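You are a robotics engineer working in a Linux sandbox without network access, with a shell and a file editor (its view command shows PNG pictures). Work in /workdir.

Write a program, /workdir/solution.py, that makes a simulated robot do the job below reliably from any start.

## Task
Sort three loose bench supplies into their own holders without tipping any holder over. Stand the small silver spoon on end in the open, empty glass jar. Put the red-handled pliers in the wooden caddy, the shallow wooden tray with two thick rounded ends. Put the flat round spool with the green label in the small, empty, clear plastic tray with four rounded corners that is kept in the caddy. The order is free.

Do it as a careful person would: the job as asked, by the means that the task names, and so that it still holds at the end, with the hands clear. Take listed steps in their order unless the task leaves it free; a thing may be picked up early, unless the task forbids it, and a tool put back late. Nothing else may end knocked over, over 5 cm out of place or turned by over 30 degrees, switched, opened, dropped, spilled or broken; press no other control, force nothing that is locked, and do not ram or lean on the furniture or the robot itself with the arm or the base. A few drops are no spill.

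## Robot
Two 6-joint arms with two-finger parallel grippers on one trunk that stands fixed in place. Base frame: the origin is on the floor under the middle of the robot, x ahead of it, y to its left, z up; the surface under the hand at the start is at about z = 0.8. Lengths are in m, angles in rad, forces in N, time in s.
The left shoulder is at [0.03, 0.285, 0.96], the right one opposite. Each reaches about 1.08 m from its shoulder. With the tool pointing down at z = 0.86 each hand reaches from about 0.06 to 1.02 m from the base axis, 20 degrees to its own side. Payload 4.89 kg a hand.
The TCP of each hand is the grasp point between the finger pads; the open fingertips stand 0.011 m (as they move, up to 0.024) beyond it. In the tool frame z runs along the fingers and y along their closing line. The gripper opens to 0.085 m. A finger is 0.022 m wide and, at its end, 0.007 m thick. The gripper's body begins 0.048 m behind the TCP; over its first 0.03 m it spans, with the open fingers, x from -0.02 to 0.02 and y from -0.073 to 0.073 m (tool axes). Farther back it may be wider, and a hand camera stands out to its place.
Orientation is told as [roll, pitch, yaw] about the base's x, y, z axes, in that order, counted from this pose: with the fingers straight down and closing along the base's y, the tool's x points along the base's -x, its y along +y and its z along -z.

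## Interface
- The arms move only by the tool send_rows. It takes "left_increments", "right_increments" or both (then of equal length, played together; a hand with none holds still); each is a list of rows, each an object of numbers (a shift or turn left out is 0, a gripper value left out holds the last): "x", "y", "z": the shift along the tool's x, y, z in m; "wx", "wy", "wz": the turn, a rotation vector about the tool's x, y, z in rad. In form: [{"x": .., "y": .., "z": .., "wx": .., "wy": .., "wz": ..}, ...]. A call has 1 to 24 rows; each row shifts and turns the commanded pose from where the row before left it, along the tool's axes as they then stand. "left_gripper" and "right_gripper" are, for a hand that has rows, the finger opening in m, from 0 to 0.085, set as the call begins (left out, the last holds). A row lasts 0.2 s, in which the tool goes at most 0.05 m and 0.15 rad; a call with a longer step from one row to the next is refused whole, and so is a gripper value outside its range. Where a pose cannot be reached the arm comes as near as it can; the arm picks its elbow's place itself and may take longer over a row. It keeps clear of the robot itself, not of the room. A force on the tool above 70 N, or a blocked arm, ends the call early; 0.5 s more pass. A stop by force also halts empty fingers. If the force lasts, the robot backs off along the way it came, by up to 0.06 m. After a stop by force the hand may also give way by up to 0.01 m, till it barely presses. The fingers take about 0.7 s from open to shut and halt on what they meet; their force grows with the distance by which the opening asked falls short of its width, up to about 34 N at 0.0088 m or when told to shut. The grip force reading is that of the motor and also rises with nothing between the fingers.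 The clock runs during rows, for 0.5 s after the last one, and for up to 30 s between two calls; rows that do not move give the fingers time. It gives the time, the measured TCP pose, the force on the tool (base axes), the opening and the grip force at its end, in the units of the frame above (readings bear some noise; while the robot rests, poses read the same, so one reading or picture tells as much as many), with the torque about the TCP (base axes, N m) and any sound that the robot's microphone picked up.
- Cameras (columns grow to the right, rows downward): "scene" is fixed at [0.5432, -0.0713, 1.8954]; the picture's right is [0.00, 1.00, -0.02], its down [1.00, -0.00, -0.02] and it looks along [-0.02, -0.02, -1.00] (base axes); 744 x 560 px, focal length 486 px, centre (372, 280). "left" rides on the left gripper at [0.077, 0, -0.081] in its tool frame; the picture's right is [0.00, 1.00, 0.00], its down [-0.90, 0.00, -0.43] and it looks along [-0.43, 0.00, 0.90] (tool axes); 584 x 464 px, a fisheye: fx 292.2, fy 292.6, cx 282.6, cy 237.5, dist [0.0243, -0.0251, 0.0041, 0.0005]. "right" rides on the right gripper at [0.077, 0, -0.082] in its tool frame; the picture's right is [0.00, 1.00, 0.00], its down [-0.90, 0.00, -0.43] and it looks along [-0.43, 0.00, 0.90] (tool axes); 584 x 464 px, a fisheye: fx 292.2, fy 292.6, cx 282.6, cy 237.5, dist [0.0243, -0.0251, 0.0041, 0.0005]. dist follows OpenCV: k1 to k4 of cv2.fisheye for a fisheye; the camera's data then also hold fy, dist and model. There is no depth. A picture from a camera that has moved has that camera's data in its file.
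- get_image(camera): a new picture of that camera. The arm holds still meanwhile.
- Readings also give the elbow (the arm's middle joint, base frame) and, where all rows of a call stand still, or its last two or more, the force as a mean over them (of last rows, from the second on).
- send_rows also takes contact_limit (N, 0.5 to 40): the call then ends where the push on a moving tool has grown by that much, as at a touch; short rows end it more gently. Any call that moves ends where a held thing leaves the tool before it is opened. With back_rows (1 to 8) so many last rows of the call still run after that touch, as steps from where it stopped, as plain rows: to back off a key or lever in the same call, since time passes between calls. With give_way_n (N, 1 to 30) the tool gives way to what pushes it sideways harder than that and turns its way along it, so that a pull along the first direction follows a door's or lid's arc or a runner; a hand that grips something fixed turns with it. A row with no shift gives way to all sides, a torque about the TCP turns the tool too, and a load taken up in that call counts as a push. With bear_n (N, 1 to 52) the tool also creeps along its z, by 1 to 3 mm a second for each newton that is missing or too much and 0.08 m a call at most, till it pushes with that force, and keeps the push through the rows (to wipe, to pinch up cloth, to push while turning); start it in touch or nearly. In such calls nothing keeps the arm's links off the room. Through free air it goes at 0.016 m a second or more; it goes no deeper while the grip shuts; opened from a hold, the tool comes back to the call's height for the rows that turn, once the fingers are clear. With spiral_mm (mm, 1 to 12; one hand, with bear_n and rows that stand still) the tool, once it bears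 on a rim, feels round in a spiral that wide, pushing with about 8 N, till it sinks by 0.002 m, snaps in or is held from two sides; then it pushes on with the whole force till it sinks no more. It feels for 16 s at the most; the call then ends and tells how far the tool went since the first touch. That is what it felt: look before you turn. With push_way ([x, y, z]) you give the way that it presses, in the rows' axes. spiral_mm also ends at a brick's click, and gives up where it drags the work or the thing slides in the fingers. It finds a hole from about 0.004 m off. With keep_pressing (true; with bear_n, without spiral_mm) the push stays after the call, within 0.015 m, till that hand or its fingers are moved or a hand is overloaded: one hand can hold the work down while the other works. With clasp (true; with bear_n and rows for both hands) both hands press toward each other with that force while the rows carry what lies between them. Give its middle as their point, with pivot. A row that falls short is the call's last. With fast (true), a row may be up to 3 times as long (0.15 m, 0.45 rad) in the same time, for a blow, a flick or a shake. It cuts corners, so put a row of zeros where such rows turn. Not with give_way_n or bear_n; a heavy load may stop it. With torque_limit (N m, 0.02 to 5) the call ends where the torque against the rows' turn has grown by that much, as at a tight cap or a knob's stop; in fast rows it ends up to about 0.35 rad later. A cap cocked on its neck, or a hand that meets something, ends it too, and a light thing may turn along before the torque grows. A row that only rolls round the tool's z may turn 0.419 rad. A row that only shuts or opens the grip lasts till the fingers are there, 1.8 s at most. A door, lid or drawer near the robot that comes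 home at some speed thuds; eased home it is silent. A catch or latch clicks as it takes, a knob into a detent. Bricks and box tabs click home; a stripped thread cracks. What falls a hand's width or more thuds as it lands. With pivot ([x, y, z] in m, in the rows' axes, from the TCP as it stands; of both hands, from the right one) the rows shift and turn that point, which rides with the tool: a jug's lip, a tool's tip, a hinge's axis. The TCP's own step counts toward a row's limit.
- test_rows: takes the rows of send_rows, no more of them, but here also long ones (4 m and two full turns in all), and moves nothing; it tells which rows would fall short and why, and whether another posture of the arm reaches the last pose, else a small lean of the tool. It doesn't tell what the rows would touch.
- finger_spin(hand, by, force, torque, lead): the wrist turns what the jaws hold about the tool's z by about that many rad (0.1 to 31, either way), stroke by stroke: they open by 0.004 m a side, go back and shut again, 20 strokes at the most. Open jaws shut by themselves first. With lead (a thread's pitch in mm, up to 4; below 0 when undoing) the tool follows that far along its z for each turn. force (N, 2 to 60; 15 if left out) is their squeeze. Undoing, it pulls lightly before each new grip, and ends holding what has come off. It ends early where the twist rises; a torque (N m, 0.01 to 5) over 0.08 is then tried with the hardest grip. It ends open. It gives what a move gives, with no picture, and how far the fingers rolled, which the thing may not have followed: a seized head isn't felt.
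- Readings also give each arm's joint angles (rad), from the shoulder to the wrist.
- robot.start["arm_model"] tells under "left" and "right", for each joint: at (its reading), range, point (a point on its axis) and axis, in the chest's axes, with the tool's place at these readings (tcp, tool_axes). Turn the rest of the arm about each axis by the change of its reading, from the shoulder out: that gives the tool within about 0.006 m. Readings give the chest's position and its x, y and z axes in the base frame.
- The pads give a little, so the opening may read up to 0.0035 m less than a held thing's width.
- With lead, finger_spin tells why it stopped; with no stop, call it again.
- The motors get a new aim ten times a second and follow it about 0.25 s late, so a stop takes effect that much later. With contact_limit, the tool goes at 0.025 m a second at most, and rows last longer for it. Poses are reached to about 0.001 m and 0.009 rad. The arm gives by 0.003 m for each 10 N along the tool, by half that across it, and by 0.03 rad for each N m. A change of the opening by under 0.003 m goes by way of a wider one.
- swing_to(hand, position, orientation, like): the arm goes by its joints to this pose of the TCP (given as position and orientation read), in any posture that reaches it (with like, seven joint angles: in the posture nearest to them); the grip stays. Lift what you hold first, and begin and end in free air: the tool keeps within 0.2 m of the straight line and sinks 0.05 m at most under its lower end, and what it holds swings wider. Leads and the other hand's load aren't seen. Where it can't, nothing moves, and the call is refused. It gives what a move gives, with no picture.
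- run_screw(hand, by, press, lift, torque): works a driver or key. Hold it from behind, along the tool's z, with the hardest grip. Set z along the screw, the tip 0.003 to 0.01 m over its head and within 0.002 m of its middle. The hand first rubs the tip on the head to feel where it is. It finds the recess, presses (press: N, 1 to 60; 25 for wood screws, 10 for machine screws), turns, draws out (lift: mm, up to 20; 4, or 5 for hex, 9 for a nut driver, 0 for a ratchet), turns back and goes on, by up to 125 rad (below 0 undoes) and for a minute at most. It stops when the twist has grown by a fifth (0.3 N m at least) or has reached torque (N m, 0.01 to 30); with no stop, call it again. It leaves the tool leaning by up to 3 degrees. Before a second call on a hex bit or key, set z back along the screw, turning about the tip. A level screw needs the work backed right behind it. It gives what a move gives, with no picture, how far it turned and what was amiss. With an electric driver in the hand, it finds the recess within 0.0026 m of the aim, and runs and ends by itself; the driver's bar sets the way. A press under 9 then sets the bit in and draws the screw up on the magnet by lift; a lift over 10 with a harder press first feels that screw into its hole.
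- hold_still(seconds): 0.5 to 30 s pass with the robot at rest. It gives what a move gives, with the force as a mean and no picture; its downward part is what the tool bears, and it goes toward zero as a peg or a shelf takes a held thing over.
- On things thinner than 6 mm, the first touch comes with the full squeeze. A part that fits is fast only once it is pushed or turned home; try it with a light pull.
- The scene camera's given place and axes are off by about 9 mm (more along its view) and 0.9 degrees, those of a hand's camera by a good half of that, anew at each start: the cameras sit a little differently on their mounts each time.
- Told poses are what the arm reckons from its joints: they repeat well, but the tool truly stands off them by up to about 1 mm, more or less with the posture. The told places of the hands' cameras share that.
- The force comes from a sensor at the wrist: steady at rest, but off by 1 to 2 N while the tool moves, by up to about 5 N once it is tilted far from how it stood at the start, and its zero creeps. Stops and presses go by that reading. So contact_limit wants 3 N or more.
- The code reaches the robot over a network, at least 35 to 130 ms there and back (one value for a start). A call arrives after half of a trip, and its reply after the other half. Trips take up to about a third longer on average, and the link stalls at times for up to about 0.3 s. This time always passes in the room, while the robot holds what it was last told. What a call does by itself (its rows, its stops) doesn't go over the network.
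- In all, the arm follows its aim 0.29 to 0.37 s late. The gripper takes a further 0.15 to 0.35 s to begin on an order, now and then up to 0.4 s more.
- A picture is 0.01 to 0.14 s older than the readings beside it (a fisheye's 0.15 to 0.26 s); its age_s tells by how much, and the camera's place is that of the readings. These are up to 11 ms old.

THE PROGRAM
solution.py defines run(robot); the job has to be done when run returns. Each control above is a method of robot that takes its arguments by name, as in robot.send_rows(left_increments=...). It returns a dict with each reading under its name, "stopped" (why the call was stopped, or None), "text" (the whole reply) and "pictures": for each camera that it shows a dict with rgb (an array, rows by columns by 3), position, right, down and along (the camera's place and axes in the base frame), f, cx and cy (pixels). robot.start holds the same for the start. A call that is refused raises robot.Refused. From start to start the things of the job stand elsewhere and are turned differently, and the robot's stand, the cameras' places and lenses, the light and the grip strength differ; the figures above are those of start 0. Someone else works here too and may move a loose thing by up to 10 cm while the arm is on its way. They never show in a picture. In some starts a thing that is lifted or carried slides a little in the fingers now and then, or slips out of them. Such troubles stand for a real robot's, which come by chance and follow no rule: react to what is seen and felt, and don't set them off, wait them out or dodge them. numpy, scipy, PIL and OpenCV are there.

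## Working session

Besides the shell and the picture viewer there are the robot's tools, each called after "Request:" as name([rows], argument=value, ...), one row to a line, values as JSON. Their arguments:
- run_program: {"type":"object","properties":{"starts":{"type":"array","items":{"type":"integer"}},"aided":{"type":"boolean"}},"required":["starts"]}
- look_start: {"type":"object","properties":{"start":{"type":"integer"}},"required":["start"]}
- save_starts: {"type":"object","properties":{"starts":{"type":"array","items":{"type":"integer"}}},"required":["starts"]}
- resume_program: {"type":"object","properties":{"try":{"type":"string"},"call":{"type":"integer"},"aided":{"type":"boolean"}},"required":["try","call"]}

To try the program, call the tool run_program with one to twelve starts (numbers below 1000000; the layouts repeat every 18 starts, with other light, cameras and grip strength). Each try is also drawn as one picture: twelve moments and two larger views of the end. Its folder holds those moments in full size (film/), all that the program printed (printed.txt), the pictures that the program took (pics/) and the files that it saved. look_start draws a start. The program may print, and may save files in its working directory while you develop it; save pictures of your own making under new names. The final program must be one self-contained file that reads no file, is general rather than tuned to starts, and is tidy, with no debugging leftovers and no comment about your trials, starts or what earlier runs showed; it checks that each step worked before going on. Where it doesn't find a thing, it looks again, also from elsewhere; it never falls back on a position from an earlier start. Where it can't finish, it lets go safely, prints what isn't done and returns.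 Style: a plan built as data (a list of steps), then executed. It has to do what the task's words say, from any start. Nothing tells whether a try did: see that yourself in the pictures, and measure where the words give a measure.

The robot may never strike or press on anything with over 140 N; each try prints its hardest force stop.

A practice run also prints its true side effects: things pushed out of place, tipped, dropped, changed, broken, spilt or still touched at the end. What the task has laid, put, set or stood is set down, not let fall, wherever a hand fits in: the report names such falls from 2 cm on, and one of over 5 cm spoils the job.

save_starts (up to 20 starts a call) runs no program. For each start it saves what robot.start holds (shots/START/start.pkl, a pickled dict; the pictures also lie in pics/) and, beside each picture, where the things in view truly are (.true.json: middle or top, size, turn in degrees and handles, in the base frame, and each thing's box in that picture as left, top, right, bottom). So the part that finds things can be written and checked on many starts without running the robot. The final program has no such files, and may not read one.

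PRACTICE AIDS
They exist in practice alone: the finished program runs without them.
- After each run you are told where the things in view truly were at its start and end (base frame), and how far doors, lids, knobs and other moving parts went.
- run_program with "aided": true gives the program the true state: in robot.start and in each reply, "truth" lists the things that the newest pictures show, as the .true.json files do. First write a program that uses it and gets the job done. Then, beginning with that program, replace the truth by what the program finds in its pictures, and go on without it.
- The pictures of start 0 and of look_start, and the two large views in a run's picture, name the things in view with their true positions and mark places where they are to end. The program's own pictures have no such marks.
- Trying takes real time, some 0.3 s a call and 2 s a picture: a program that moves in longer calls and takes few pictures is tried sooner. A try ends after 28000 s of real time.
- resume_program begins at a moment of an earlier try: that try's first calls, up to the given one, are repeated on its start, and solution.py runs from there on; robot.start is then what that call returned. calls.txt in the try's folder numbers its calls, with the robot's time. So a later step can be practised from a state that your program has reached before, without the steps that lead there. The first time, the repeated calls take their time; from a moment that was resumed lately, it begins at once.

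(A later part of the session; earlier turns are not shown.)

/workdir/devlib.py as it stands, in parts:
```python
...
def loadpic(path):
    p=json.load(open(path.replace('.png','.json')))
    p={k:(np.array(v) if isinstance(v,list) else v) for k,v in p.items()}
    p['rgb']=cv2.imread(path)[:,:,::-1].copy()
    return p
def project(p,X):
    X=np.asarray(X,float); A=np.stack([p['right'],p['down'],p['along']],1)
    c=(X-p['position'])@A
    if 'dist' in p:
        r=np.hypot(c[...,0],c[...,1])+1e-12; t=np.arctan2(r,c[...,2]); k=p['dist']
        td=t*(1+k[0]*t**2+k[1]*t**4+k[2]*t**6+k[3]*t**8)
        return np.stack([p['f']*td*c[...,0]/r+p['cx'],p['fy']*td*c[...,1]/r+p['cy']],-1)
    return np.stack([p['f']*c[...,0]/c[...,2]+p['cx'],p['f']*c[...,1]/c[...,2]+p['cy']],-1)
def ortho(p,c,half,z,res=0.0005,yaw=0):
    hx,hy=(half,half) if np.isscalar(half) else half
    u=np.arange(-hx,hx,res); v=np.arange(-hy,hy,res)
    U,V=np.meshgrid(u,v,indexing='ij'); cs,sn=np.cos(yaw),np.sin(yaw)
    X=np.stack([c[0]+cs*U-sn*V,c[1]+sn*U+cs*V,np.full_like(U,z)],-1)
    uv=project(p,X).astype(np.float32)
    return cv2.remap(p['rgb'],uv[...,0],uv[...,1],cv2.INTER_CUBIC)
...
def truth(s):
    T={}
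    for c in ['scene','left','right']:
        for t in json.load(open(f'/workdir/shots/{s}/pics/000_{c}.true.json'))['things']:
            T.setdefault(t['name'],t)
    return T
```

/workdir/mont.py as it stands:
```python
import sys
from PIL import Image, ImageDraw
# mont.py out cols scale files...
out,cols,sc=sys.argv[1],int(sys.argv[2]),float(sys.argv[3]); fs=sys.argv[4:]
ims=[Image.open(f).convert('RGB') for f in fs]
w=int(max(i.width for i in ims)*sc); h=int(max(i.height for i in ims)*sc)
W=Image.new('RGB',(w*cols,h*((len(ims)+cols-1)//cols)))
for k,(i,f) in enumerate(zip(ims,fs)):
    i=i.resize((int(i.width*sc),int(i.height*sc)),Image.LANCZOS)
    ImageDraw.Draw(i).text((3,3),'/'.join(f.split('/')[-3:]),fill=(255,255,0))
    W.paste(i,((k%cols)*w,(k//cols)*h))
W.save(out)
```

View /tmp/a.png

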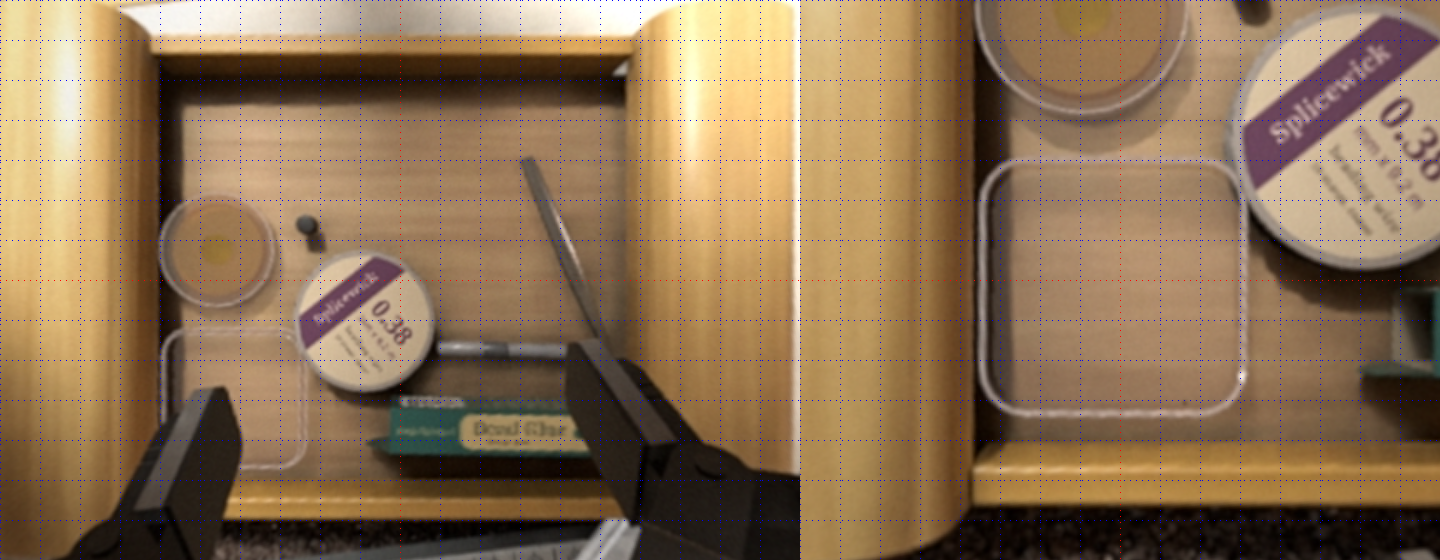

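View /tmp/b.png

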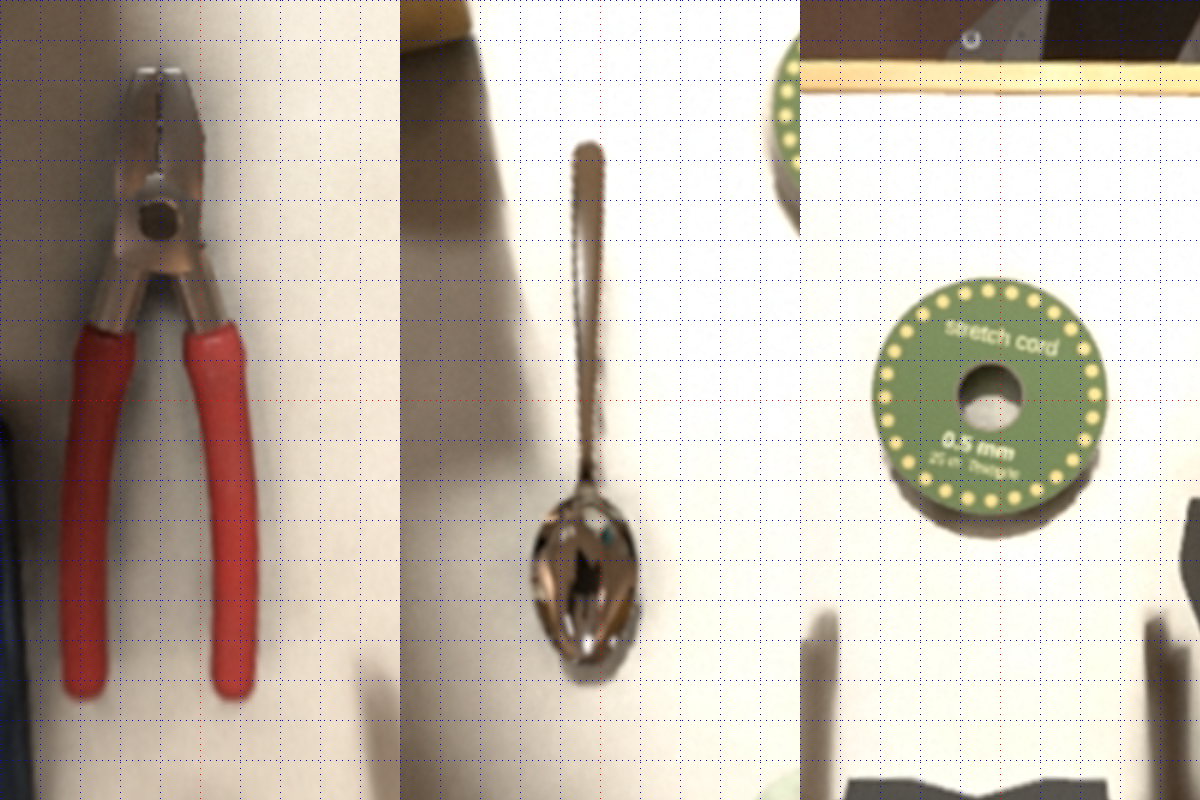

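```bash
cd /workdir; cat > core0.py <<'E'
import numpy as np, time
from scipy.spatial.transform import Rotation as Rot
DOWN=np.diag([-1.,1,-1]); UP=np.array([0,0,1.])
rad=np.radians
def rv(v): return Rot.from_rotvec(v).as_matrix()
def ori(yaw,pitch=0):
    "yaw: azimuth of tool x (camera side) minus 180; pitch>0: fingers point to camera side"
    return rv(UP*yaw)@rv([0,pitch,0])@DOWN
def tip(w):
    return 0.011+np.sqrt(0.05715**2-(w/2-0.0049)**2)-0.04304
class Arm:
    def __init__(s,robot,h): s.robot=robot; s.h=h; s.take(robot.start)
    def take(s,r):
        s.r=r; h=s.h
        s.p=np.array(r[h+'_position']); s.R=Rot.from_euler('xyz',r[h+'_orientation']).as_matrix()@DOWN
        s.w=r[h+'_width']; s.f=np.array(r[h+'_contact_force']); s.q=np.array(r[h+'_joint angles'])
    def split(s,R):
        z=R[:,2]; ax=np.cross(-UP,z); n=np.linalg.norm(ax)
        t=ax/n*np.arctan2(n,-z[2]) if n>1e-9 else np.zeros(3)
        M=rv(t).T@R@DOWN
        return t,np.arctan2(M[1,0],M[0,0])
    def unwrap(s,p,yaw):
        side=1 if s.h=='right' else -1
        d=p[:2]-[0.06,-0.42*side]; az=np.arctan2(d[1],d[0])-side*np.arcsin(0.134/np.linalg.norm(d))
        return az+(yaw-az+np.pi)%(2*np.pi)-np.pi
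    def move(s,p,R=None,grip=None,step=0.04,turn=0.13,tag='',**kw):
        p=np.array(p,float); R=s.R if R is None else R
        t0,y0=s.split(s.R); t1,y1=s.split(R); y0=s.unwrap(s.p,y0); y1=s.unwrap(p,y1)
        n=int(max(1,np.ceil(np.linalg.norm(p-s.p)/step),np.ceil((np.linalg.norm(t1-t0)+abs(y1-y0))/turn)))
        P=[(s.p+(p-s.p)*u, rv(t0+(t1-t0)*u)@rv(UP*(y0+(y1-y0)*u))@DOWN) for u in np.linspace(0,1,n+1)]
        rows=[dict(zip(['x','y','z','wx','wy','wz'],map(float,[*(Ra.T@(b-a)),*Rot.from_matrix(Ra.T@Rb).as_rotvec()]))) for (a,Ra),(b,Rb) in zip(P,P[1:])]
        for i in range(0,n,24):
            a={s.h+'_increments':rows[i:i+24]}
            if grip is not None: a[s.h+'_gripper']=grip
            s.take(s.robot.send_rows(**a,**kw))
            if s.r['stopped']: break
        print('move',tag,n,'p',s.p,'err',np.round((s.p-p)*1000,1),np.round(Rot.from_matrix(s.R@R.T).as_rotvec(),3),'w',s.w,'gf',s.r[s.h+'_grip_force'],'F',s.f,s.r['stopped'],'t',s.r['clock'],'q',s.q[[0,1,3,4,5,6]],[l for l in s.r['text'].split('\n') if 'sound' in l or 'short' in l])
    def grip(s,w,n=1):
        s.take(s.robot.send_rows(**{s.h+'_increments':[{}]*n,s.h+'_gripper':w}))
        print('grip',w,'->',s.w,s.r[s.h+'_grip_force'],s.p,s.f,s.r['stopped'],s.r['clock'],[l for l in s.r['text'].split('\n') if 'sound' in l])
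    def img(s,c=None):
        c=c or s.h
        r=s.robot.get_image(camera=c); s.truth={t['name']:t for t in r.get('truth',[])}
        return r['pictures'][c]
E
cat core0.py - > solution.py <<'E'
def run(robot):
    T={t['name']:t for t in robot.start['truth']}
    L=Arm(robot,'left'); L.move([0.4,0.6,1.2],ori(0))
    a=Arm(robot,'right')
    # tip heights
    for w in (0.065,0.008):
        a.move([0.75,-0.13,1.0] if w>0.01 else [0.75,-0.13,0.85],ori(0),grip=w)
        a.move([0.75,-0.13,0.835],ori(0))
        a.move([0.75,-0.13,0.835],ori(0))
        a.move([0.75,-0.13,0.80],ori(0),contact_limit=4,step=0.003,tag='touch')
        print(a.r['text']); print('tip',tip(w),a.p[2]-0.8)
    a.move([0.75,-0.13,1.0],ori(0),grip=0.085)
    # spool
    c=np.array(T['stretch cord spool']['centre']); R=ori(rad(90))
    a.move([c[0],c[1],1.0],R); a.move([c[0],c[1],0.85],R); a.move([c[0],c[1],0.806+tip(0.065)],R,step=0.01)
    a.grip(0.0); a.img(); a.move([c[0],c[1],0.9],R,step=0.02); a.img()
    t=np.array(T['clear spool tray']['centre']); R=ori(rad(-7-45))
    a.move([t[0],t[1],0.9],R); a.img()
    a.move([t[0],t[1],0.855],R,step=0.01); a.move([t[0],t[1],0.855],R); a.move([t[0],t[1],0.855],R); a.img()
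    a.move([t[0],t[1],0.82],R,step=0.002,contact_limit=4,tag='seat'); a.img()
    a.move(a.p+[0,0,0.002],R)
    a.grip(0.07); a.img(); a.move([t[0],t[1],0.92],R,step=0.02); a.img()
    print(a.truth.get('stretch cord spool'),a.truth.get('clear spool tray'))
    # pliers
    t=T['pliers']; yaw=rad(t['yaw']); d=np.array([np.cos(yaw),np.sin(yaw),0]); n=np.cross(UP,d)
    c=np.array(t['centre'])+0.005*d-0.008*n*-1
    print(c)
    R=ori(yaw-np.pi,rad(-10))
    a.move([0.8,-0.19,1.0],R,grip=0.075); a.move([c[0],c[1],0.9],R); a.img()
    a.move([c[0],c[1],0.827],R,step=0.01); a.grip(0.0); a.img(); a.move([c[0],c[1],0.92],R,step=0.02); a.img()
    a.take(robot.hold_still(seconds=1)); print(a.r['text'])
    cad=np.array(T['wooden caddy']['centre']); u=np.array([np.cos(rad(83)),np.sin(rad(83)),0]); v=np.cross(u,UP)
    g=cad-0.07*v-0.025*u
    R=ori(rad(83),rad(-10))
    a.move([g[0],g[1],0.92],R); a.img(); a.move([g[0],g[1],0.86],R,step=0.02)
    a.move([g[0],g[1],0.82],R,step=0.003,contact_limit=4,tag='seat'); a.img()
    a.grip(a.w+0.012); a.move([g[0],g[1],1.0],R,step=0.02); a.img()
    print(a.truth.get('pliers'))
    # spoon
    t=T['bead spoon']; yaw=rad(t['yaw']); b=np.array([np.cos(yaw),np.sin(yaw),0])
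    c=np.array(t['centre'])-0.03*b; c[2]=0.8
    al=rad(10); R=ori(yaw+np.pi,al)
    a.move(c+[0,0,0.22],R,grip=0.03)
    g=c-R[:,2]*(tip(0.01)-0.003)
    a.move(g+[0,0,0.03],R); a.img()
    a.move(g+[0,0,-0.01],R,step=0.003,contact_limit=4,tag='touch'); a.move(a.p+[0,0,0.0025],R)
    a.grip(0.0); a.img(); a.move(a.p+[0,0,0.2],R,step=0.02); a.img()
    print(a.truth.get('bead spoon'))
E
```

```text
(no output)
```

Request:
run_program(starts=[0], aided=true)

```text
start 0: the program ran to its end; ended at 84 s after 56 calls; force stops 0; side effects: none; picture: runs/003_start0/film.png
truly, at the start (base frame, m): bead spoon middle [0.499, -0.236, 0.807], turned -15.0 degrees; empty bead jar middle [0.64, -0.203, 0.839], turned 142.0 degrees; pliers middle [0.879, -0.19, 0.808], turned 176.0 degrees; wooden caddy middle [0.521, 0.126, 0.828], turned 83.0 degrees; stretch cord spool middle [0.447, -0.14, 0.806], turned 78.0 degrees; clear spool tray middle [0.573, 0.038, 0.812], turned 83.0 degrees; cleaner lid middle [0.681, -0.35, 0.916], turned to -0.0 degrees (shut 0.0, open 100.0); ultrasonic cleaner plug middle [0.408, -0.3, 0.885], turned 90.0 degrees; ultrasonic cleaner middle [0.697, -0.35, 0.855], turned 90.0 degrees; ultrasonic cleaner cord middle [0.496, -0.328, 0.811]; cleaner start key middle [0.781, -0.35, 0.854], slid to -0.0 (shut 0.0, open 0.002); glue carton middle [0.601, 0.165, 0.818], turned 83.0 degrees; small glue bottle middle [0.601, 0.173, 0.815], turned 160.0 degrees; bead reamer middle [0.566, 0.187, 0.81], turned 82.0 degrees; tweezer leg middle [0.517, 0.217, 0.809], turned to -0.0 degrees (shut 0.0, open 2.0); beaded bangle middle [0.57, -0.51, 0.804], turned 90.0 degrees
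truly, at the end (base frame, m): bead spoon middle [0.499, -0.236, 0.807], turned -15.0 degrees; empty bead jar middle [0.64, -0.203, 0.839], turned 142.0 degrees; pliers middle [0.963, -0.16, 0.808], turned 150.0 degrees; wooden caddy middle [0.52, 0.124, 0.828], turned 83.0 degrees; stretch cord spool middle [0.573, 0.038, 0.812], turned -65.0 degrees; clear spool tray middle [0.572, 0.037, 0.812], turned 83.0 degrees; ultrasonic cleaner plug middle [0.408, -0.3, 0.885], turned 90.0 degrees; ultrasonic cleaner cord middle [0.496, -0.328, 0.811]; cleaner lid middle [0.681, -0.35, 0.916], turned to -0.0 degrees (shut 0.0, open 100.0); UV resin lamp plug middle [0.408, 0.61, 0.885], turned 90.0 degrees; ultrasonic cleaner middle [0.697, -0.35, 0.855], turned 90.0 degrees; needle case cap middle [0.628, -0.039, 0.818], turned 83.0 degrees; clear thread spool middle [0.496, 0.037, 0.81], turned 90.0 degrees; beaded bangle middle [0.57, -0.51, 0.804], turned 90.0 degrees; cleaner start key middle [0.781, -0.35, 0.854], slid to -0.0 (shut 0.0, open 0.002); bag sealer plug middle [0.408, 0.83, 0.885], turned 90.0 degrees
truly, parts that move: cleaner lid turns from 0 (shut) to 100 (open) degrees: -0 at the start, -0 to -0 on the way, -0 at the end; cleaner start key slides from 0 (shut) to 2 (open) mm: -0 at the start, -0 to -0 on the way, -0 at the end; tweezer leg turns from 0 (shut) to 2 (open) degrees: -0 at the start, -0 to -0 on the way, -0 at the end
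, -0.3772, 1.244]
chest position: [-0.0001, -0.0001, 0.96]
chest axes: [[1.0, 0.0, 0.0], [0.0, 1.0, 0.0], [0.0, 0.0, 1.0]]
move  14 p [0.4494 0.1114 0.9197] err [ 0.9  1.7 -0.3] [-0.001 -0.003 -0.006] w 0.0 gf 27.6 F [0.1 0.6 0. ] None t 62.9 q [ 0.689  0.419  1.696  2.246  1.456 -0.745] []
move  3 p [0.4486 0.1094 0.8596] err [ 0.1 -0.3 -0.4] [-0.001  0.     0.001] w 0.0 gf 27.6 F [0.2 0.9 0.4] None t 64.4 q [ 0.688  0.499  1.758  2.382  1.45  -0.756] []
move seat 14 p [0.4485 0.1095 0.8306] err [ 0.  -0.2 10.6] [-0.001 -0.002  0.001] w 0.0 gf 24.5 F [0.1 0.7 1.3] stopped in row 12 (right hand): the force on the tool changed by as much as was asked; the commanded pose now lies on the row's line, as far along as the tool got t 67.5 q [ 0.688  0.545  1.778  2.449  1.452 -0.756] []
grip 0.012 -> 0.0119 0.2 [0.4484 0.1095 0.831 ] [0.2 0.7 1.4] None 68.9 []
move  9 p [0.4487 0.11   1.0003] err [0.2 0.3 0.3] [-0.001 -0.002  0.001] w 0.0119 gf 0.0 F [ 0.2  0.2 -0.4] None t 71.5 q [ 0.688  0.333  1.592  2.053  1.452 -0.756] []
{'name': 'pliers', 'centre': [0.963, -0.16, 0.808], 'size': [0.173, 0.04, 0.016], 'yaw': 150.0, 'tilt': 1, 'foot_top_z': [0.798, 0.817], 'handles': [[0.994, -0.187, 0.807]]}
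move  14 p [ 0.4705 -0.2291  1.0191] err [ 0.5 -0.9 -0.9] [0.003 0.005 0.002] w 0.0299 gf 0.1 F [-0.3  0.1  0.3] None t 75.2 q [ 0.175 -0.155  2.084  2.084  1.641 -2.712] []
move  5 p [ 0.4659 -0.2276  0.8514] err [-0.4 -0.4 -0.4] [-0.002  0.002 -0.   ] w 0.0299 gf 0.1 F [-0.2  0.1  0. ] None t 76.9 q [ 0.182  0.129  2.342  2.627  1.646 -2.704] []
move touch 14 p [ 0.4664 -0.2275  0.8451] err [ 0.1 -0.3 33.3] [-0.002  0.002 -0.   ] w 0.0299 gf 0.2 F [-0.4  0.8  0. ] stopped in row 5 (right hand): the force on the tool changed by as much as was asked; the commanded pose now lies on the row's line, as far along as the tool got t 78.6 q [ 0.183  0.145  2.347  2.649  1.648 -2.702] []
move  1 p [ 0.4665 -0.2273  0.8473] err [ 0.1  0.2 -0.3] [-0.002  0.002 -0.   ] w 0.0299 gf 0.1 F [0.2 0.  0. ] None t 79.6 q [ 0.182  0.14   2.347  2.642  1.646 -2.704] []
grip 0.0 -> 0.0 27.0 [ 0.4665 -0.2273  0.8473] [-0.2  0.   0.1] None 80.9 []
move  11 p [ 0.4648 -0.2268  1.0474] err [-1.7  0.5  0.1] [-0.001 -0.002  0.   ] w 0.0 gf 27.3 F [-0.5  0.  -0.2] None t 83.9 q [ 0.183 -0.19   2.039  2.007  1.646 -2.702] []
{'name': 'bead spoon', 'centre': [0.499, -0.236, 0.807], 'size': [0.14, 0.029, 0.014], 'yaw': -15.0, 'tilt': 0, 'foot_top_z': [0.8, 0.814], 'handles': [[0.48, -0.231, 0.807]]}
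```

```bash
cd /workdir/runs/003_start0; grep -E '^(move|grip|tip|\{|\[)' printed.txt | sed 's/stopped in row \([0-9]*\).*got/STOP\1/' | cut -c1-210 | head -42; ls pics | grep png | tr '\n' ' '; cd /workdir; python3 mont.py /tmp/a.png 4 0.7 $(ls runs/003_start0/pics/*right.png | sed 1d)
```

```text
move  12 p [0.3998 0.5997 1.2004] err [-0.2 -0.3  0.4] [-0.004 -0.002 -0.   ] w 0.0853 gf 0.1 F [0.2 0.4 0. ] None t 3.1 q [-0.845 -0.297  1.672  1.375  1.567 -0.845] []
move  7 p [ 0.7501 -0.1297  1.0011] err [0.1 0.3 1.1] [0. 0. 0.] w 0.0652 gf 0.1 F [-0.1  0.  -0.1] None t 6.1 q [0.218 0.627 1.1   1.726 1.571 0.218] []
move  5 p [ 0.7499 -0.1304  0.8344] err [-0.1 -0.4 -0.6] [0. 0. 0.] w 0.0652 gf 0.1 F [0.2 0.  0.7] None t 8.7 q [0.216 0.763 1.316 2.079 1.571 0.216] []
move  1 p [ 0.7499 -0.1304  0.8353] err [-0.1 -0.4  0.3] [0. 0. 0.] w 0.0652 gf 0.1 F [-0.2 -0.3  0.8] None t 9.6 q [0.216 0.763 1.316 2.077 1.571 0.216] []
move touch 12 p [ 0.75   -0.1304  0.8179] err [ 0.  -0.4 17.9] [0. 0. 0.] w 0.0652 gf 0.1 F [0.2 0.3 1. ] STOP8 t 11.8 q [0.216 0.784 1.326 2.108 1.571 0.216] []
tip 0.01800360598518056 0.017899999999999916
move  1 p [ 0.7499 -0.1301  0.8503] err [-0.1 -0.1  0.3] [ 0.002 -0.004  0.   ] w 0.0083 gf 0.0 F [0.4 0.4 0.1] None t 13.4 q [0.218 0.744 1.307 2.054 1.571 0.218] []
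move  1 p [ 0.7499 -0.13    0.8345] err [-0.1  0.  -0.5] [ 0.002  0.005 -0.   ] w 0.0083 gf 0.0 F [-0.2  0.  -0.1] None t 14.3 q [0.216 0.764 1.311 2.07  1.569 0.218] []
move  1 p [ 0.7508 -0.13    0.8356] err [0.8 0.  0.6] [-0.008 -0.003 -0.   ] w 0.0083 gf 0.1 F [ 0.1 -0.3  0.1] None t 15.2 q [0.22  0.764 1.312 2.077 1.58  0.222] []
move touch 12 p [ 0.7497 -0.13    0.8245] err [-0.3  0.  24.5] [ 0.    -0.003  0.   ] w 0.0083 gf 0.0 F [0.  0.6 0.4] STOP6 t 17.1 q [0.218 0.773 1.325 2.101 1.571 0.218] []
tip 0.025102912946401316 0.024499999999999966
move  5 p [ 0.7504 -0.1298  1.0002] err [0.4 0.2 0.2] [0.001 0.    0.   ] w 0.0853 gf 0.1 F [ 0.2  0.4 -0.7] None t 18.8 q [0.218 0.627 1.101 1.73  1.569 0.218] []
move  13 p [ 0.4475 -0.1398  1.0008] err [0.5 0.2 0.8] [0. 0. 0.] w 0.0853 gf 0.1 F [0.2 0.2 0.1] None t 22.1 q [ 0.342 -0.016  1.957  1.941  1.571 -1.229] []
move  4 p [ 0.4461 -0.1397  0.8496] err [-0.9  0.3 -0.4] [-0.     0.002  0.001] w 0.0853 gf 0.1 F [0.6 0.2 0.8] None t 23.7 q [ 0.344  0.209  2.171  2.379  1.571 -1.229] []
move  3 p [ 0.4478 -0.1399  0.8247] err [0.8 0.1 0.7] [0. 0. 0.] w 0.0853 gf 0.1 F [0.4 0.7 0.4] None t 25.0 q [ 0.342  0.265  2.192  2.456  1.571 -1.23 ] []
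grip 0.0 -> 0.0637 33.4 [ 0.4479 -0.1399  0.8249] [-0.3  0.2  3. ] None 27.1 []
move  4 p [ 0.4467 -0.1399  0.8995] err [-0.3  0.1 -0.5] [0. 0. 0.] w 0.0637 gf 33.7 F [ 0.5  0.7 -0.1] None t 28.8 q [ 0.342  0.115  2.117  2.231  1.571 -1.229] []
move  20 p [0.5743 0.0377 0.8991] err [ 1.3 -0.3 -0.9] [-0.005 -0.001 -0.001] w 0.0637 gf 33.4 F [ 0.5  1.1 -0.3] None t 33.6 q [0.534 0.562 1.482 2.042 1.576 1.443] []
move  5 p [0.572  0.0376 0.8552] err [-1.  -0.4  0.2] [ 0.004 -0.002 -0.001] w 0.0637 gf 33.9 F [ 0.2  0.  -0.1] None t 35.5 q [0.532 0.607 1.534 2.147 1.569 1.442] []
move  1 p [0.573  0.0375 0.8554] err [ 0.  -0.5  0.4] [ 0.004  0.007 -0.001] w 0.0637 gf 33.9 F [0.6 0.3 0.1] None t 36.5 q [0.531 0.611 1.525 2.133 1.564 1.438] []
move  1 p [0.5728 0.0389 0.8544] err [-0.2  0.9 -0.6] [-0.005 -0.002 -0.001] w 0.0637 gf 33.4 F [ 0.1  0.2 -0.2] None t 37.4 q [0.536 0.614 1.525 2.138 1.576 1.445] []
move seat 18 p [0.5732 0.0388 0.8365] err [ 0.2  0.8 16.5] [-0.005 -0.002 -0.001] w 0.0637 gf 33.9 F [0.4 0.6 1. ] STOP12 t 40.6 q [0.536 0.639 1.538 2.175 1.576 1.445] []
move  1 p [0.5732 0.0389 0.8386] err [0.  0.1 0.1] [ 0.003  0.007 -0.001] w 0.0637 gf 33.9 F [0.3 0.4 0.2] None t 41.7 q [0.531 0.635 1.536 2.166 1.564 1.44 ] []
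grip 0.07 -> 0.0709 0.2 [0.5732 0.0389 0.8387] [0.1 0.4 0. ] None 43.5 []
move  5 p [0.5725 0.0378 0.9198] err [-0.5 -0.2 -0.2] [ 0.003 -0.001  0.007] w 0.0709 gf 0.1 F [ 0.1  0.5 -0.2] None t 45.3 q [0.532 0.536 1.466 2.005 1.569 1.433] []
{'name': 'stretch cord spool', 'centre': [0.573, 0.038, 0.812], 'size': [0.065, 0.065, 0.012], 'yaw': -65.0, 'tilt': 0, 'foot_top_z': [0.806, 0.818]} {'name': 'clear spool tray', 'centre': [0.572, 0.037, 0.812]
[ 0.87345413 -0.19763173  0.808     ]
move  9 p [ 0.7988 -0.1896  1.0012] err [-1.2  0.4  1.2] [-0.004 -0.002 -0.004] w 0.0756 gf 0.1 F [ 0.   0.8 -0.3] None t 48.8 q [0.141 0.606 1.189 1.967 1.613 0.211] []
move  4 p [ 0.8735 -0.198   0.9   ] err [ 0.  -0.4  0. ] [ 0.003 -0.004  0.004] w 0.0756 gf 0.1 F [-0.4  0.5  0. ] None t 50.5 q [0.115 0.85  1.031 2.058 1.599 0.178] []
move  8 p [ 0.8735 -0.1979  0.8275] err [ 0.  -0.3  0.5] [-0.005 -0.001 -0.004] w 0.0756 gf 0.0 F [0.  0.3 0.4] None t 53.0 q [0.119 0.925 1.086 2.183 1.609 0.188] []
grip 0.0 -> 0.0 27.4 [ 0.8735 -0.1988  0.8278] [-0.6  0.5  0.2] None 55.8 []
move  5 p [ 0.8736 -0.1976  0.9196] err [ 0.1  0.  -0.4] [0.004 0.003 0.005] w 0.0 gf 27.6 F [-0.2 -0.1  0. ] None t 57.6 q [0.115 0.84  0.997 2.005 1.599 0.178] []
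move  14 p [0.4494 0.1114 0.9197] err [ 0.9  1.7 -0.3] [-0.001 -0.003 -0.006] w 0.0 gf 27.6 F [0.1 0.6 0. ] None t 62.9 q [ 0.689  0.419  1.696  2.246  1.456 -0.745] []
move  3 p [0.4486 0.1094 0.8596] err [ 0.1 -0.3 -0.4] [-0.001  0.     0.001] w 0.0 gf 27.6 F [0.2 0.9 0.4] None t 64.4 q [ 0.688  0.499  1.758  2.382  1.45  -0.756] []
move seat 14 p [0.4485 0.1095 0.8306] err [ 0.  -0.2 10.6] [-0.001 -0.002  0.001] w 0.0 gf 24.5 F [0.1 0.7 1.3] STOP12 t 67.5 q [ 0.688  0.545  1.778  2.449  1.452 -0.756] []
grip 0.012 -> 0.0119 0.2 [0.4484 0.1095 0.831 ] [0.2 0.7 1.4] None 68.9 []
move  9 p [0.4487 0.11   1.0003] err [0.2 0.3 0.3] [-0.001 -0.002  0.001] w 0.0119 gf 0.0 F [ 0.2  0.2 -0.4] None t 71.5 q [ 0.688  0.333  1.592  2.053  1.452 -0.756] []
{'name': 'pliers', 'centre': [0.963, -0.16, 0.808], 'size': [0.173, 0.04, 0.016], 'yaw': 150.0, 'tilt': 1, 'foot_top_z': [0.798, 0.817], 'handles': [[0.994, -0.187, 0.807]]}
move  14 p [ 0.4705 -0.2291  1.0191] err [ 0.5 -0.9 -0.9] [0.003 0.005 0.002] w 0.0299 gf 0.1 F [-0.3  0.1  0.3] None t 75.2 q [ 0.175 -0.155  2.084  2.084  1.641 -2.712] []
move  5 p [ 0.4659 -0.2276  0.8514] err [-0.4 -0.4 -0.4] [-0.002  0.002 -0.   ] w 0.0299 gf 0.1 F [-0.2  0.1  0. ] None t 76.9 q [ 0.182  0.129  2.342  2.627  1.646 -2.704] []
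move touch 14 p [ 0.4664 -0.2275  0.8451] err [ 0.1 -0.3 33.3] [-0.002  0.002 -0.   ] w 0.0299 gf 0.2 F [-0.4  0.8  0. ] STOP5 t 78.6 q [ 0.183  0.145  2.347  2.649  1.648 -2.702] []
move  1 p [ 0.4665 -0.2273  0.8473] err [ 0.1  0.2 -0.3] [-0.002  0.002 -0.   ] w 0.0299 gf 0.1 F [0.2 0.  0. ] None t 79.6 q [ 0.182  0.14   2.347  2.642  1.646 -2.704] []
000_left.png 000_right.png 000_scene.png 019_right.png 022_right.png 025_right.png 029_right.png 032_right.png 035_right.png 037_right.png 041_right.png 045_right.png 047_right.png 051_right.png 054_right.png 058_right.png 062_right.png 067_right.png 069_right.png 
```

View /tmp/a.png

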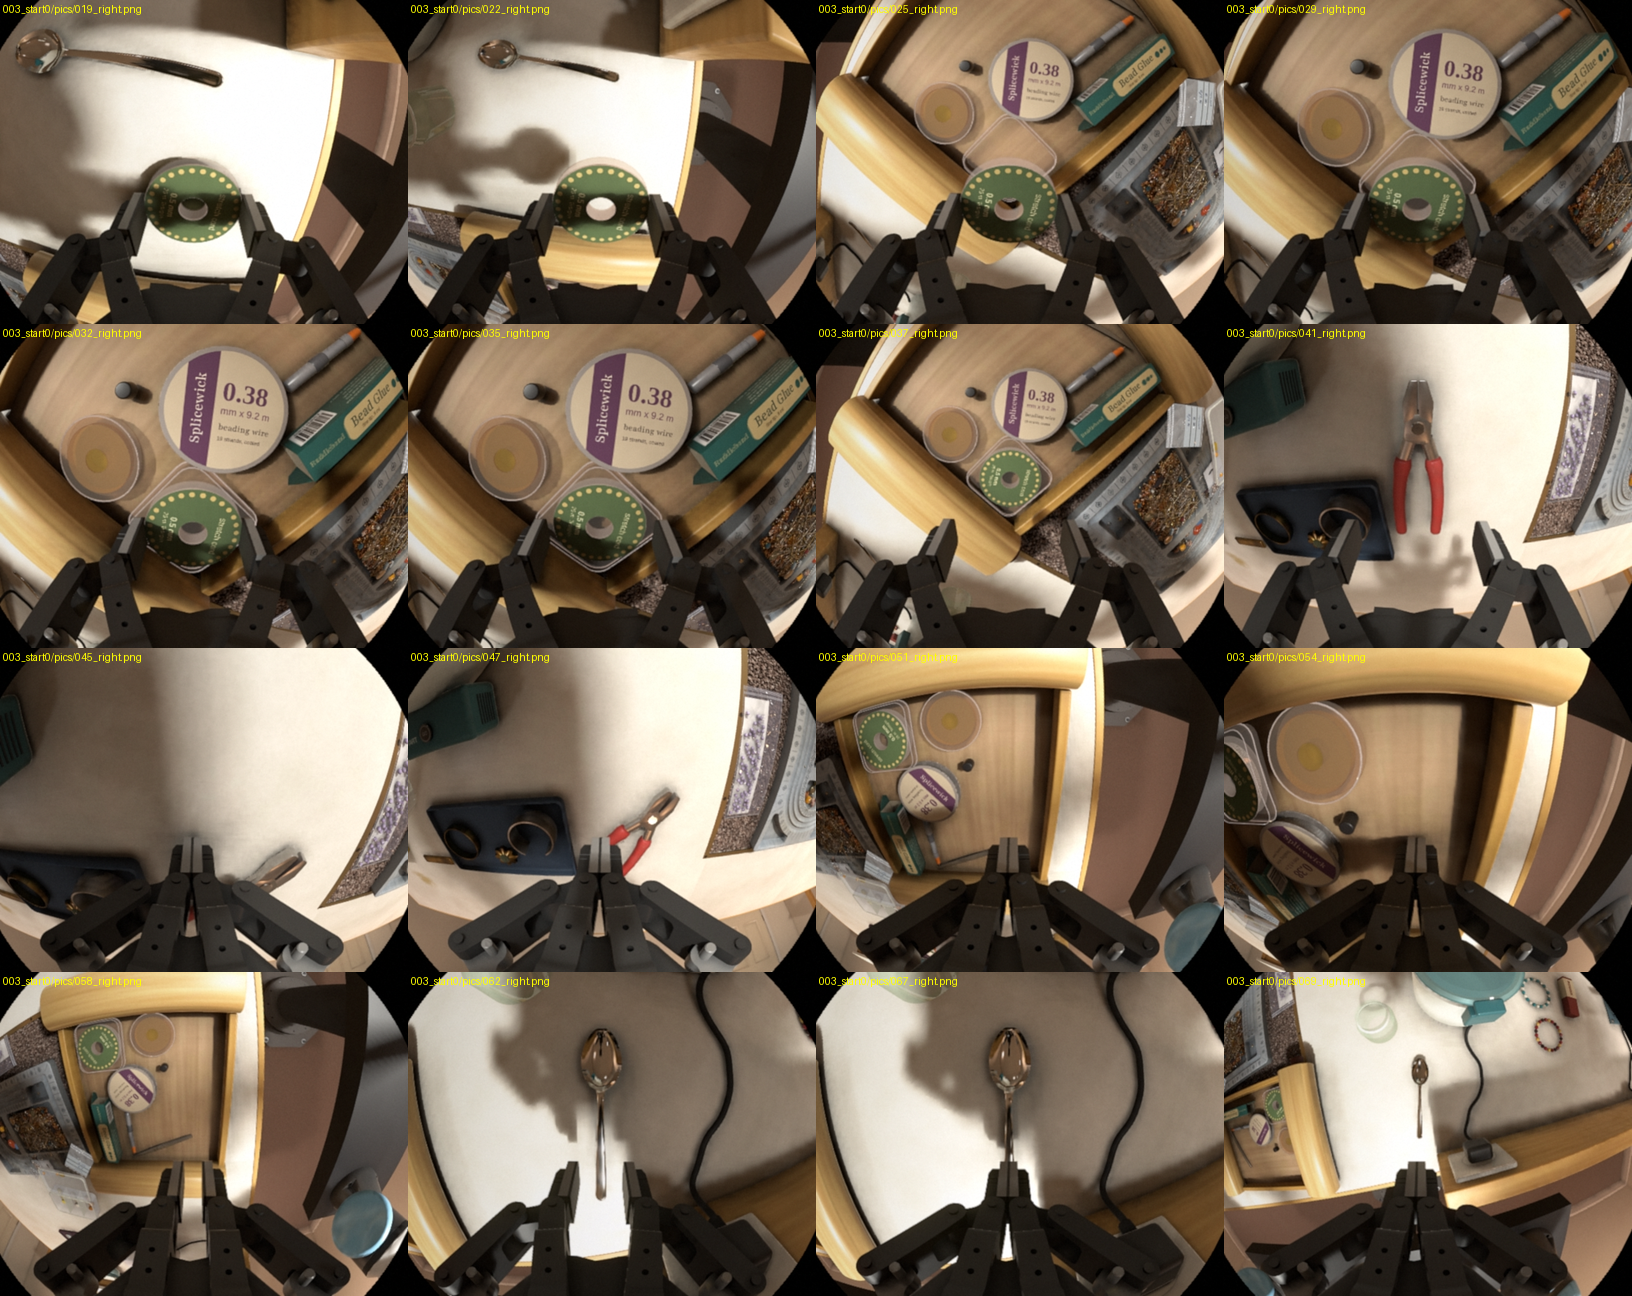

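```bash
cd /workdir; cat > caltest.py <<'E'
from devlib import *
from scipy.optimize import least_squares
from scipy.spatial.transform import Rotation as Rot
import itertools,sys
def rays(p,uv,fs=1.0):
    m=(uv-[p['cx'],p['cy']])/np.array([p['f'],p['fy']])/fs; td=np.linalg.norm(m,axis=-1); t=td.copy(); k=p['dist']
    for _ in range(8): t=td/(1+k[0]*t**2+k[1]*t**4+k[2]*t**6+k[3]*t**8)
    return np.concatenate([m*(np.sin(t)/(td+1e-12))[:,None],np.cos(t)[:,None]],1)
def axes(p): return np.stack([p['right'],p['down'],p['along']],1)
def feats(p):
    c=p['position']+p['along']*(0.8-p['position'][2])/p['along'][2]; res=0.0008; H=0.35
    im=ortho(p,c,H,0.81,res); g=cv2.cvtColor(im,cv2.COLOR_RGB2GRAY)
    kp,de=cv2.SIFT_create(contrastThreshold=0.02).detectAndCompute(g,None)
    xy=np.array([[c[0]-H+k.pt[1]*res,c[1]-H+k.pt[0]*res,0.81] for k in kp]); uv=project(p,xy)
    ok=(uv[:,0]>10)&(uv[:,0]<574)&(uv[:,1]>5)&(uv[:,1]<330)&(np.hypot(uv[:,0]-p['cx'],uv[:,1]-p['cy'])<270)
    return xy[ok],uv[ok],de[ok]
P=[loadpic(f) for f in sys.argv[1:]]
F=[feats(p) for p in P]
M=[]
for i,j in itertools.combinations(range(len(P)),2):
    D=np.linalg.norm(F[i][2][:,None]-F[j][2][None],axis=2) if 0 else None
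    m=cv2.BFMatcher().knnMatch(F[i][2],F[j][2],k=2)
    g=[(a.queryIdx,a.trainIdx) for a,b in m if a.distance<0.75*b.distance and np.linalg.norm(F[i][0][a.queryIdx]-F[j][0][a.trainIdx])<0.04]
    M+=[(i,j,*F[i][1][a],*F[j][1][b]) for a,b in g]
M=np.array(M); I,J=M[:,0].astype(int),M[:,1].astype(int); print(len(M))
A=np.array([axes(p) for p in P]); C=np.array([p['position'] for p in P])
def geo(x):
    dR=Rot.from_rotvec(x[3:6]).as_matrix(); fs=1+(x[6] if len(x)>6 else 0)
    a=np.einsum('nij,nj->ni',A[I]@dR,rays(P[0],M[:,2:4],fs)); b=np.einsum('nij,nj->ni',A[J]@dR,rays(P[0],M[:,4:6],fs))
    c=C+A@x[:3]; base=c[J]-c[I]; n=np.cross(a,b); nn=np.linalg.norm(n,axis=1)
    e=(base*n).sum(1)/np.hypot(np.linalg.norm(np.cross(base,a),axis=1),np.linalg.norm(np.cross(base,b),axis=1))
    s=(np.cross(base,b)*n).sum(1)/nn**2
    return e*292,c[I]+a*s[:,None]
for n in (6,7):
    x=np.zeros(n)
    for sc in (5,1,0.5): r=least_squares(lambda x:geo(x)[0],x,loss='cauchy',f_scale=sc,x_scale=0.01); x=r.x
    e,X=geo(x); print(np.round(x*1000,1),np.median(abs(e)),np.round(np.sqrt(np.diag(np.linalg.inv(r.jac.T@r.jac)))*500,2))
    ok=abs(e)<0.5; print(np.histogram(X[ok,2],np.arange(0.79,0.84,0.002))[0])
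E
P=runs/002_start0/pics; Q=runs/003_start0/pics; python3 caltest.py $P/0{00,05,08,12,15,19,23}_right.png $Q/0{22,25,41,47,51,58,69}_right.png;  python3 caltest.py $P/0{00,15,19}_right.png $Q/0{37,58,69}_right.png
```

```text
1551
[  2.3  -1.  -10.5  -7.1   3.4  -7.9] 0.4124358735417787 [0.15 0.15 0.19 0.5  0.4  0.35]
[  5  10  10  19  32  41  43  39  28  46  71  33  89 162 160  20  14   3
   5  11  23   4   1   1]
[ 2.1 -1.5 -9.  -8.4  4.4 -8.5 -5. ] 0.38439432625963454 [0.13 0.16 0.31 0.57 0.4  0.34 0.92]
[  5  10  13  14  42  42  41  33  33  54  71  33  89 219 110  24   7   4
   1  18  19   4   2   2]
553
[  3.   -4.5  -9.  -15.6   2.9  -8.3] 0.40000109760073593 [0.24 0.32 0.26 1.19 0.78 0.76]
[  0   2   2   4   0   3   4   5   6  16  18  10  54 118  19   4   1   0
   2   4  26   3   1   1]
[  2.6  -4.7  -7.5 -16.2   4.7  -8.8  -4.8] 0.3975577854797839 [0.27 0.32 0.51 1.19 0.96 0.75 1.55]
[  2   0   2   3   1   3   8   5  17  13  13  10  69 124  11   1   1   0
   1   5  21   3   0   0]
```

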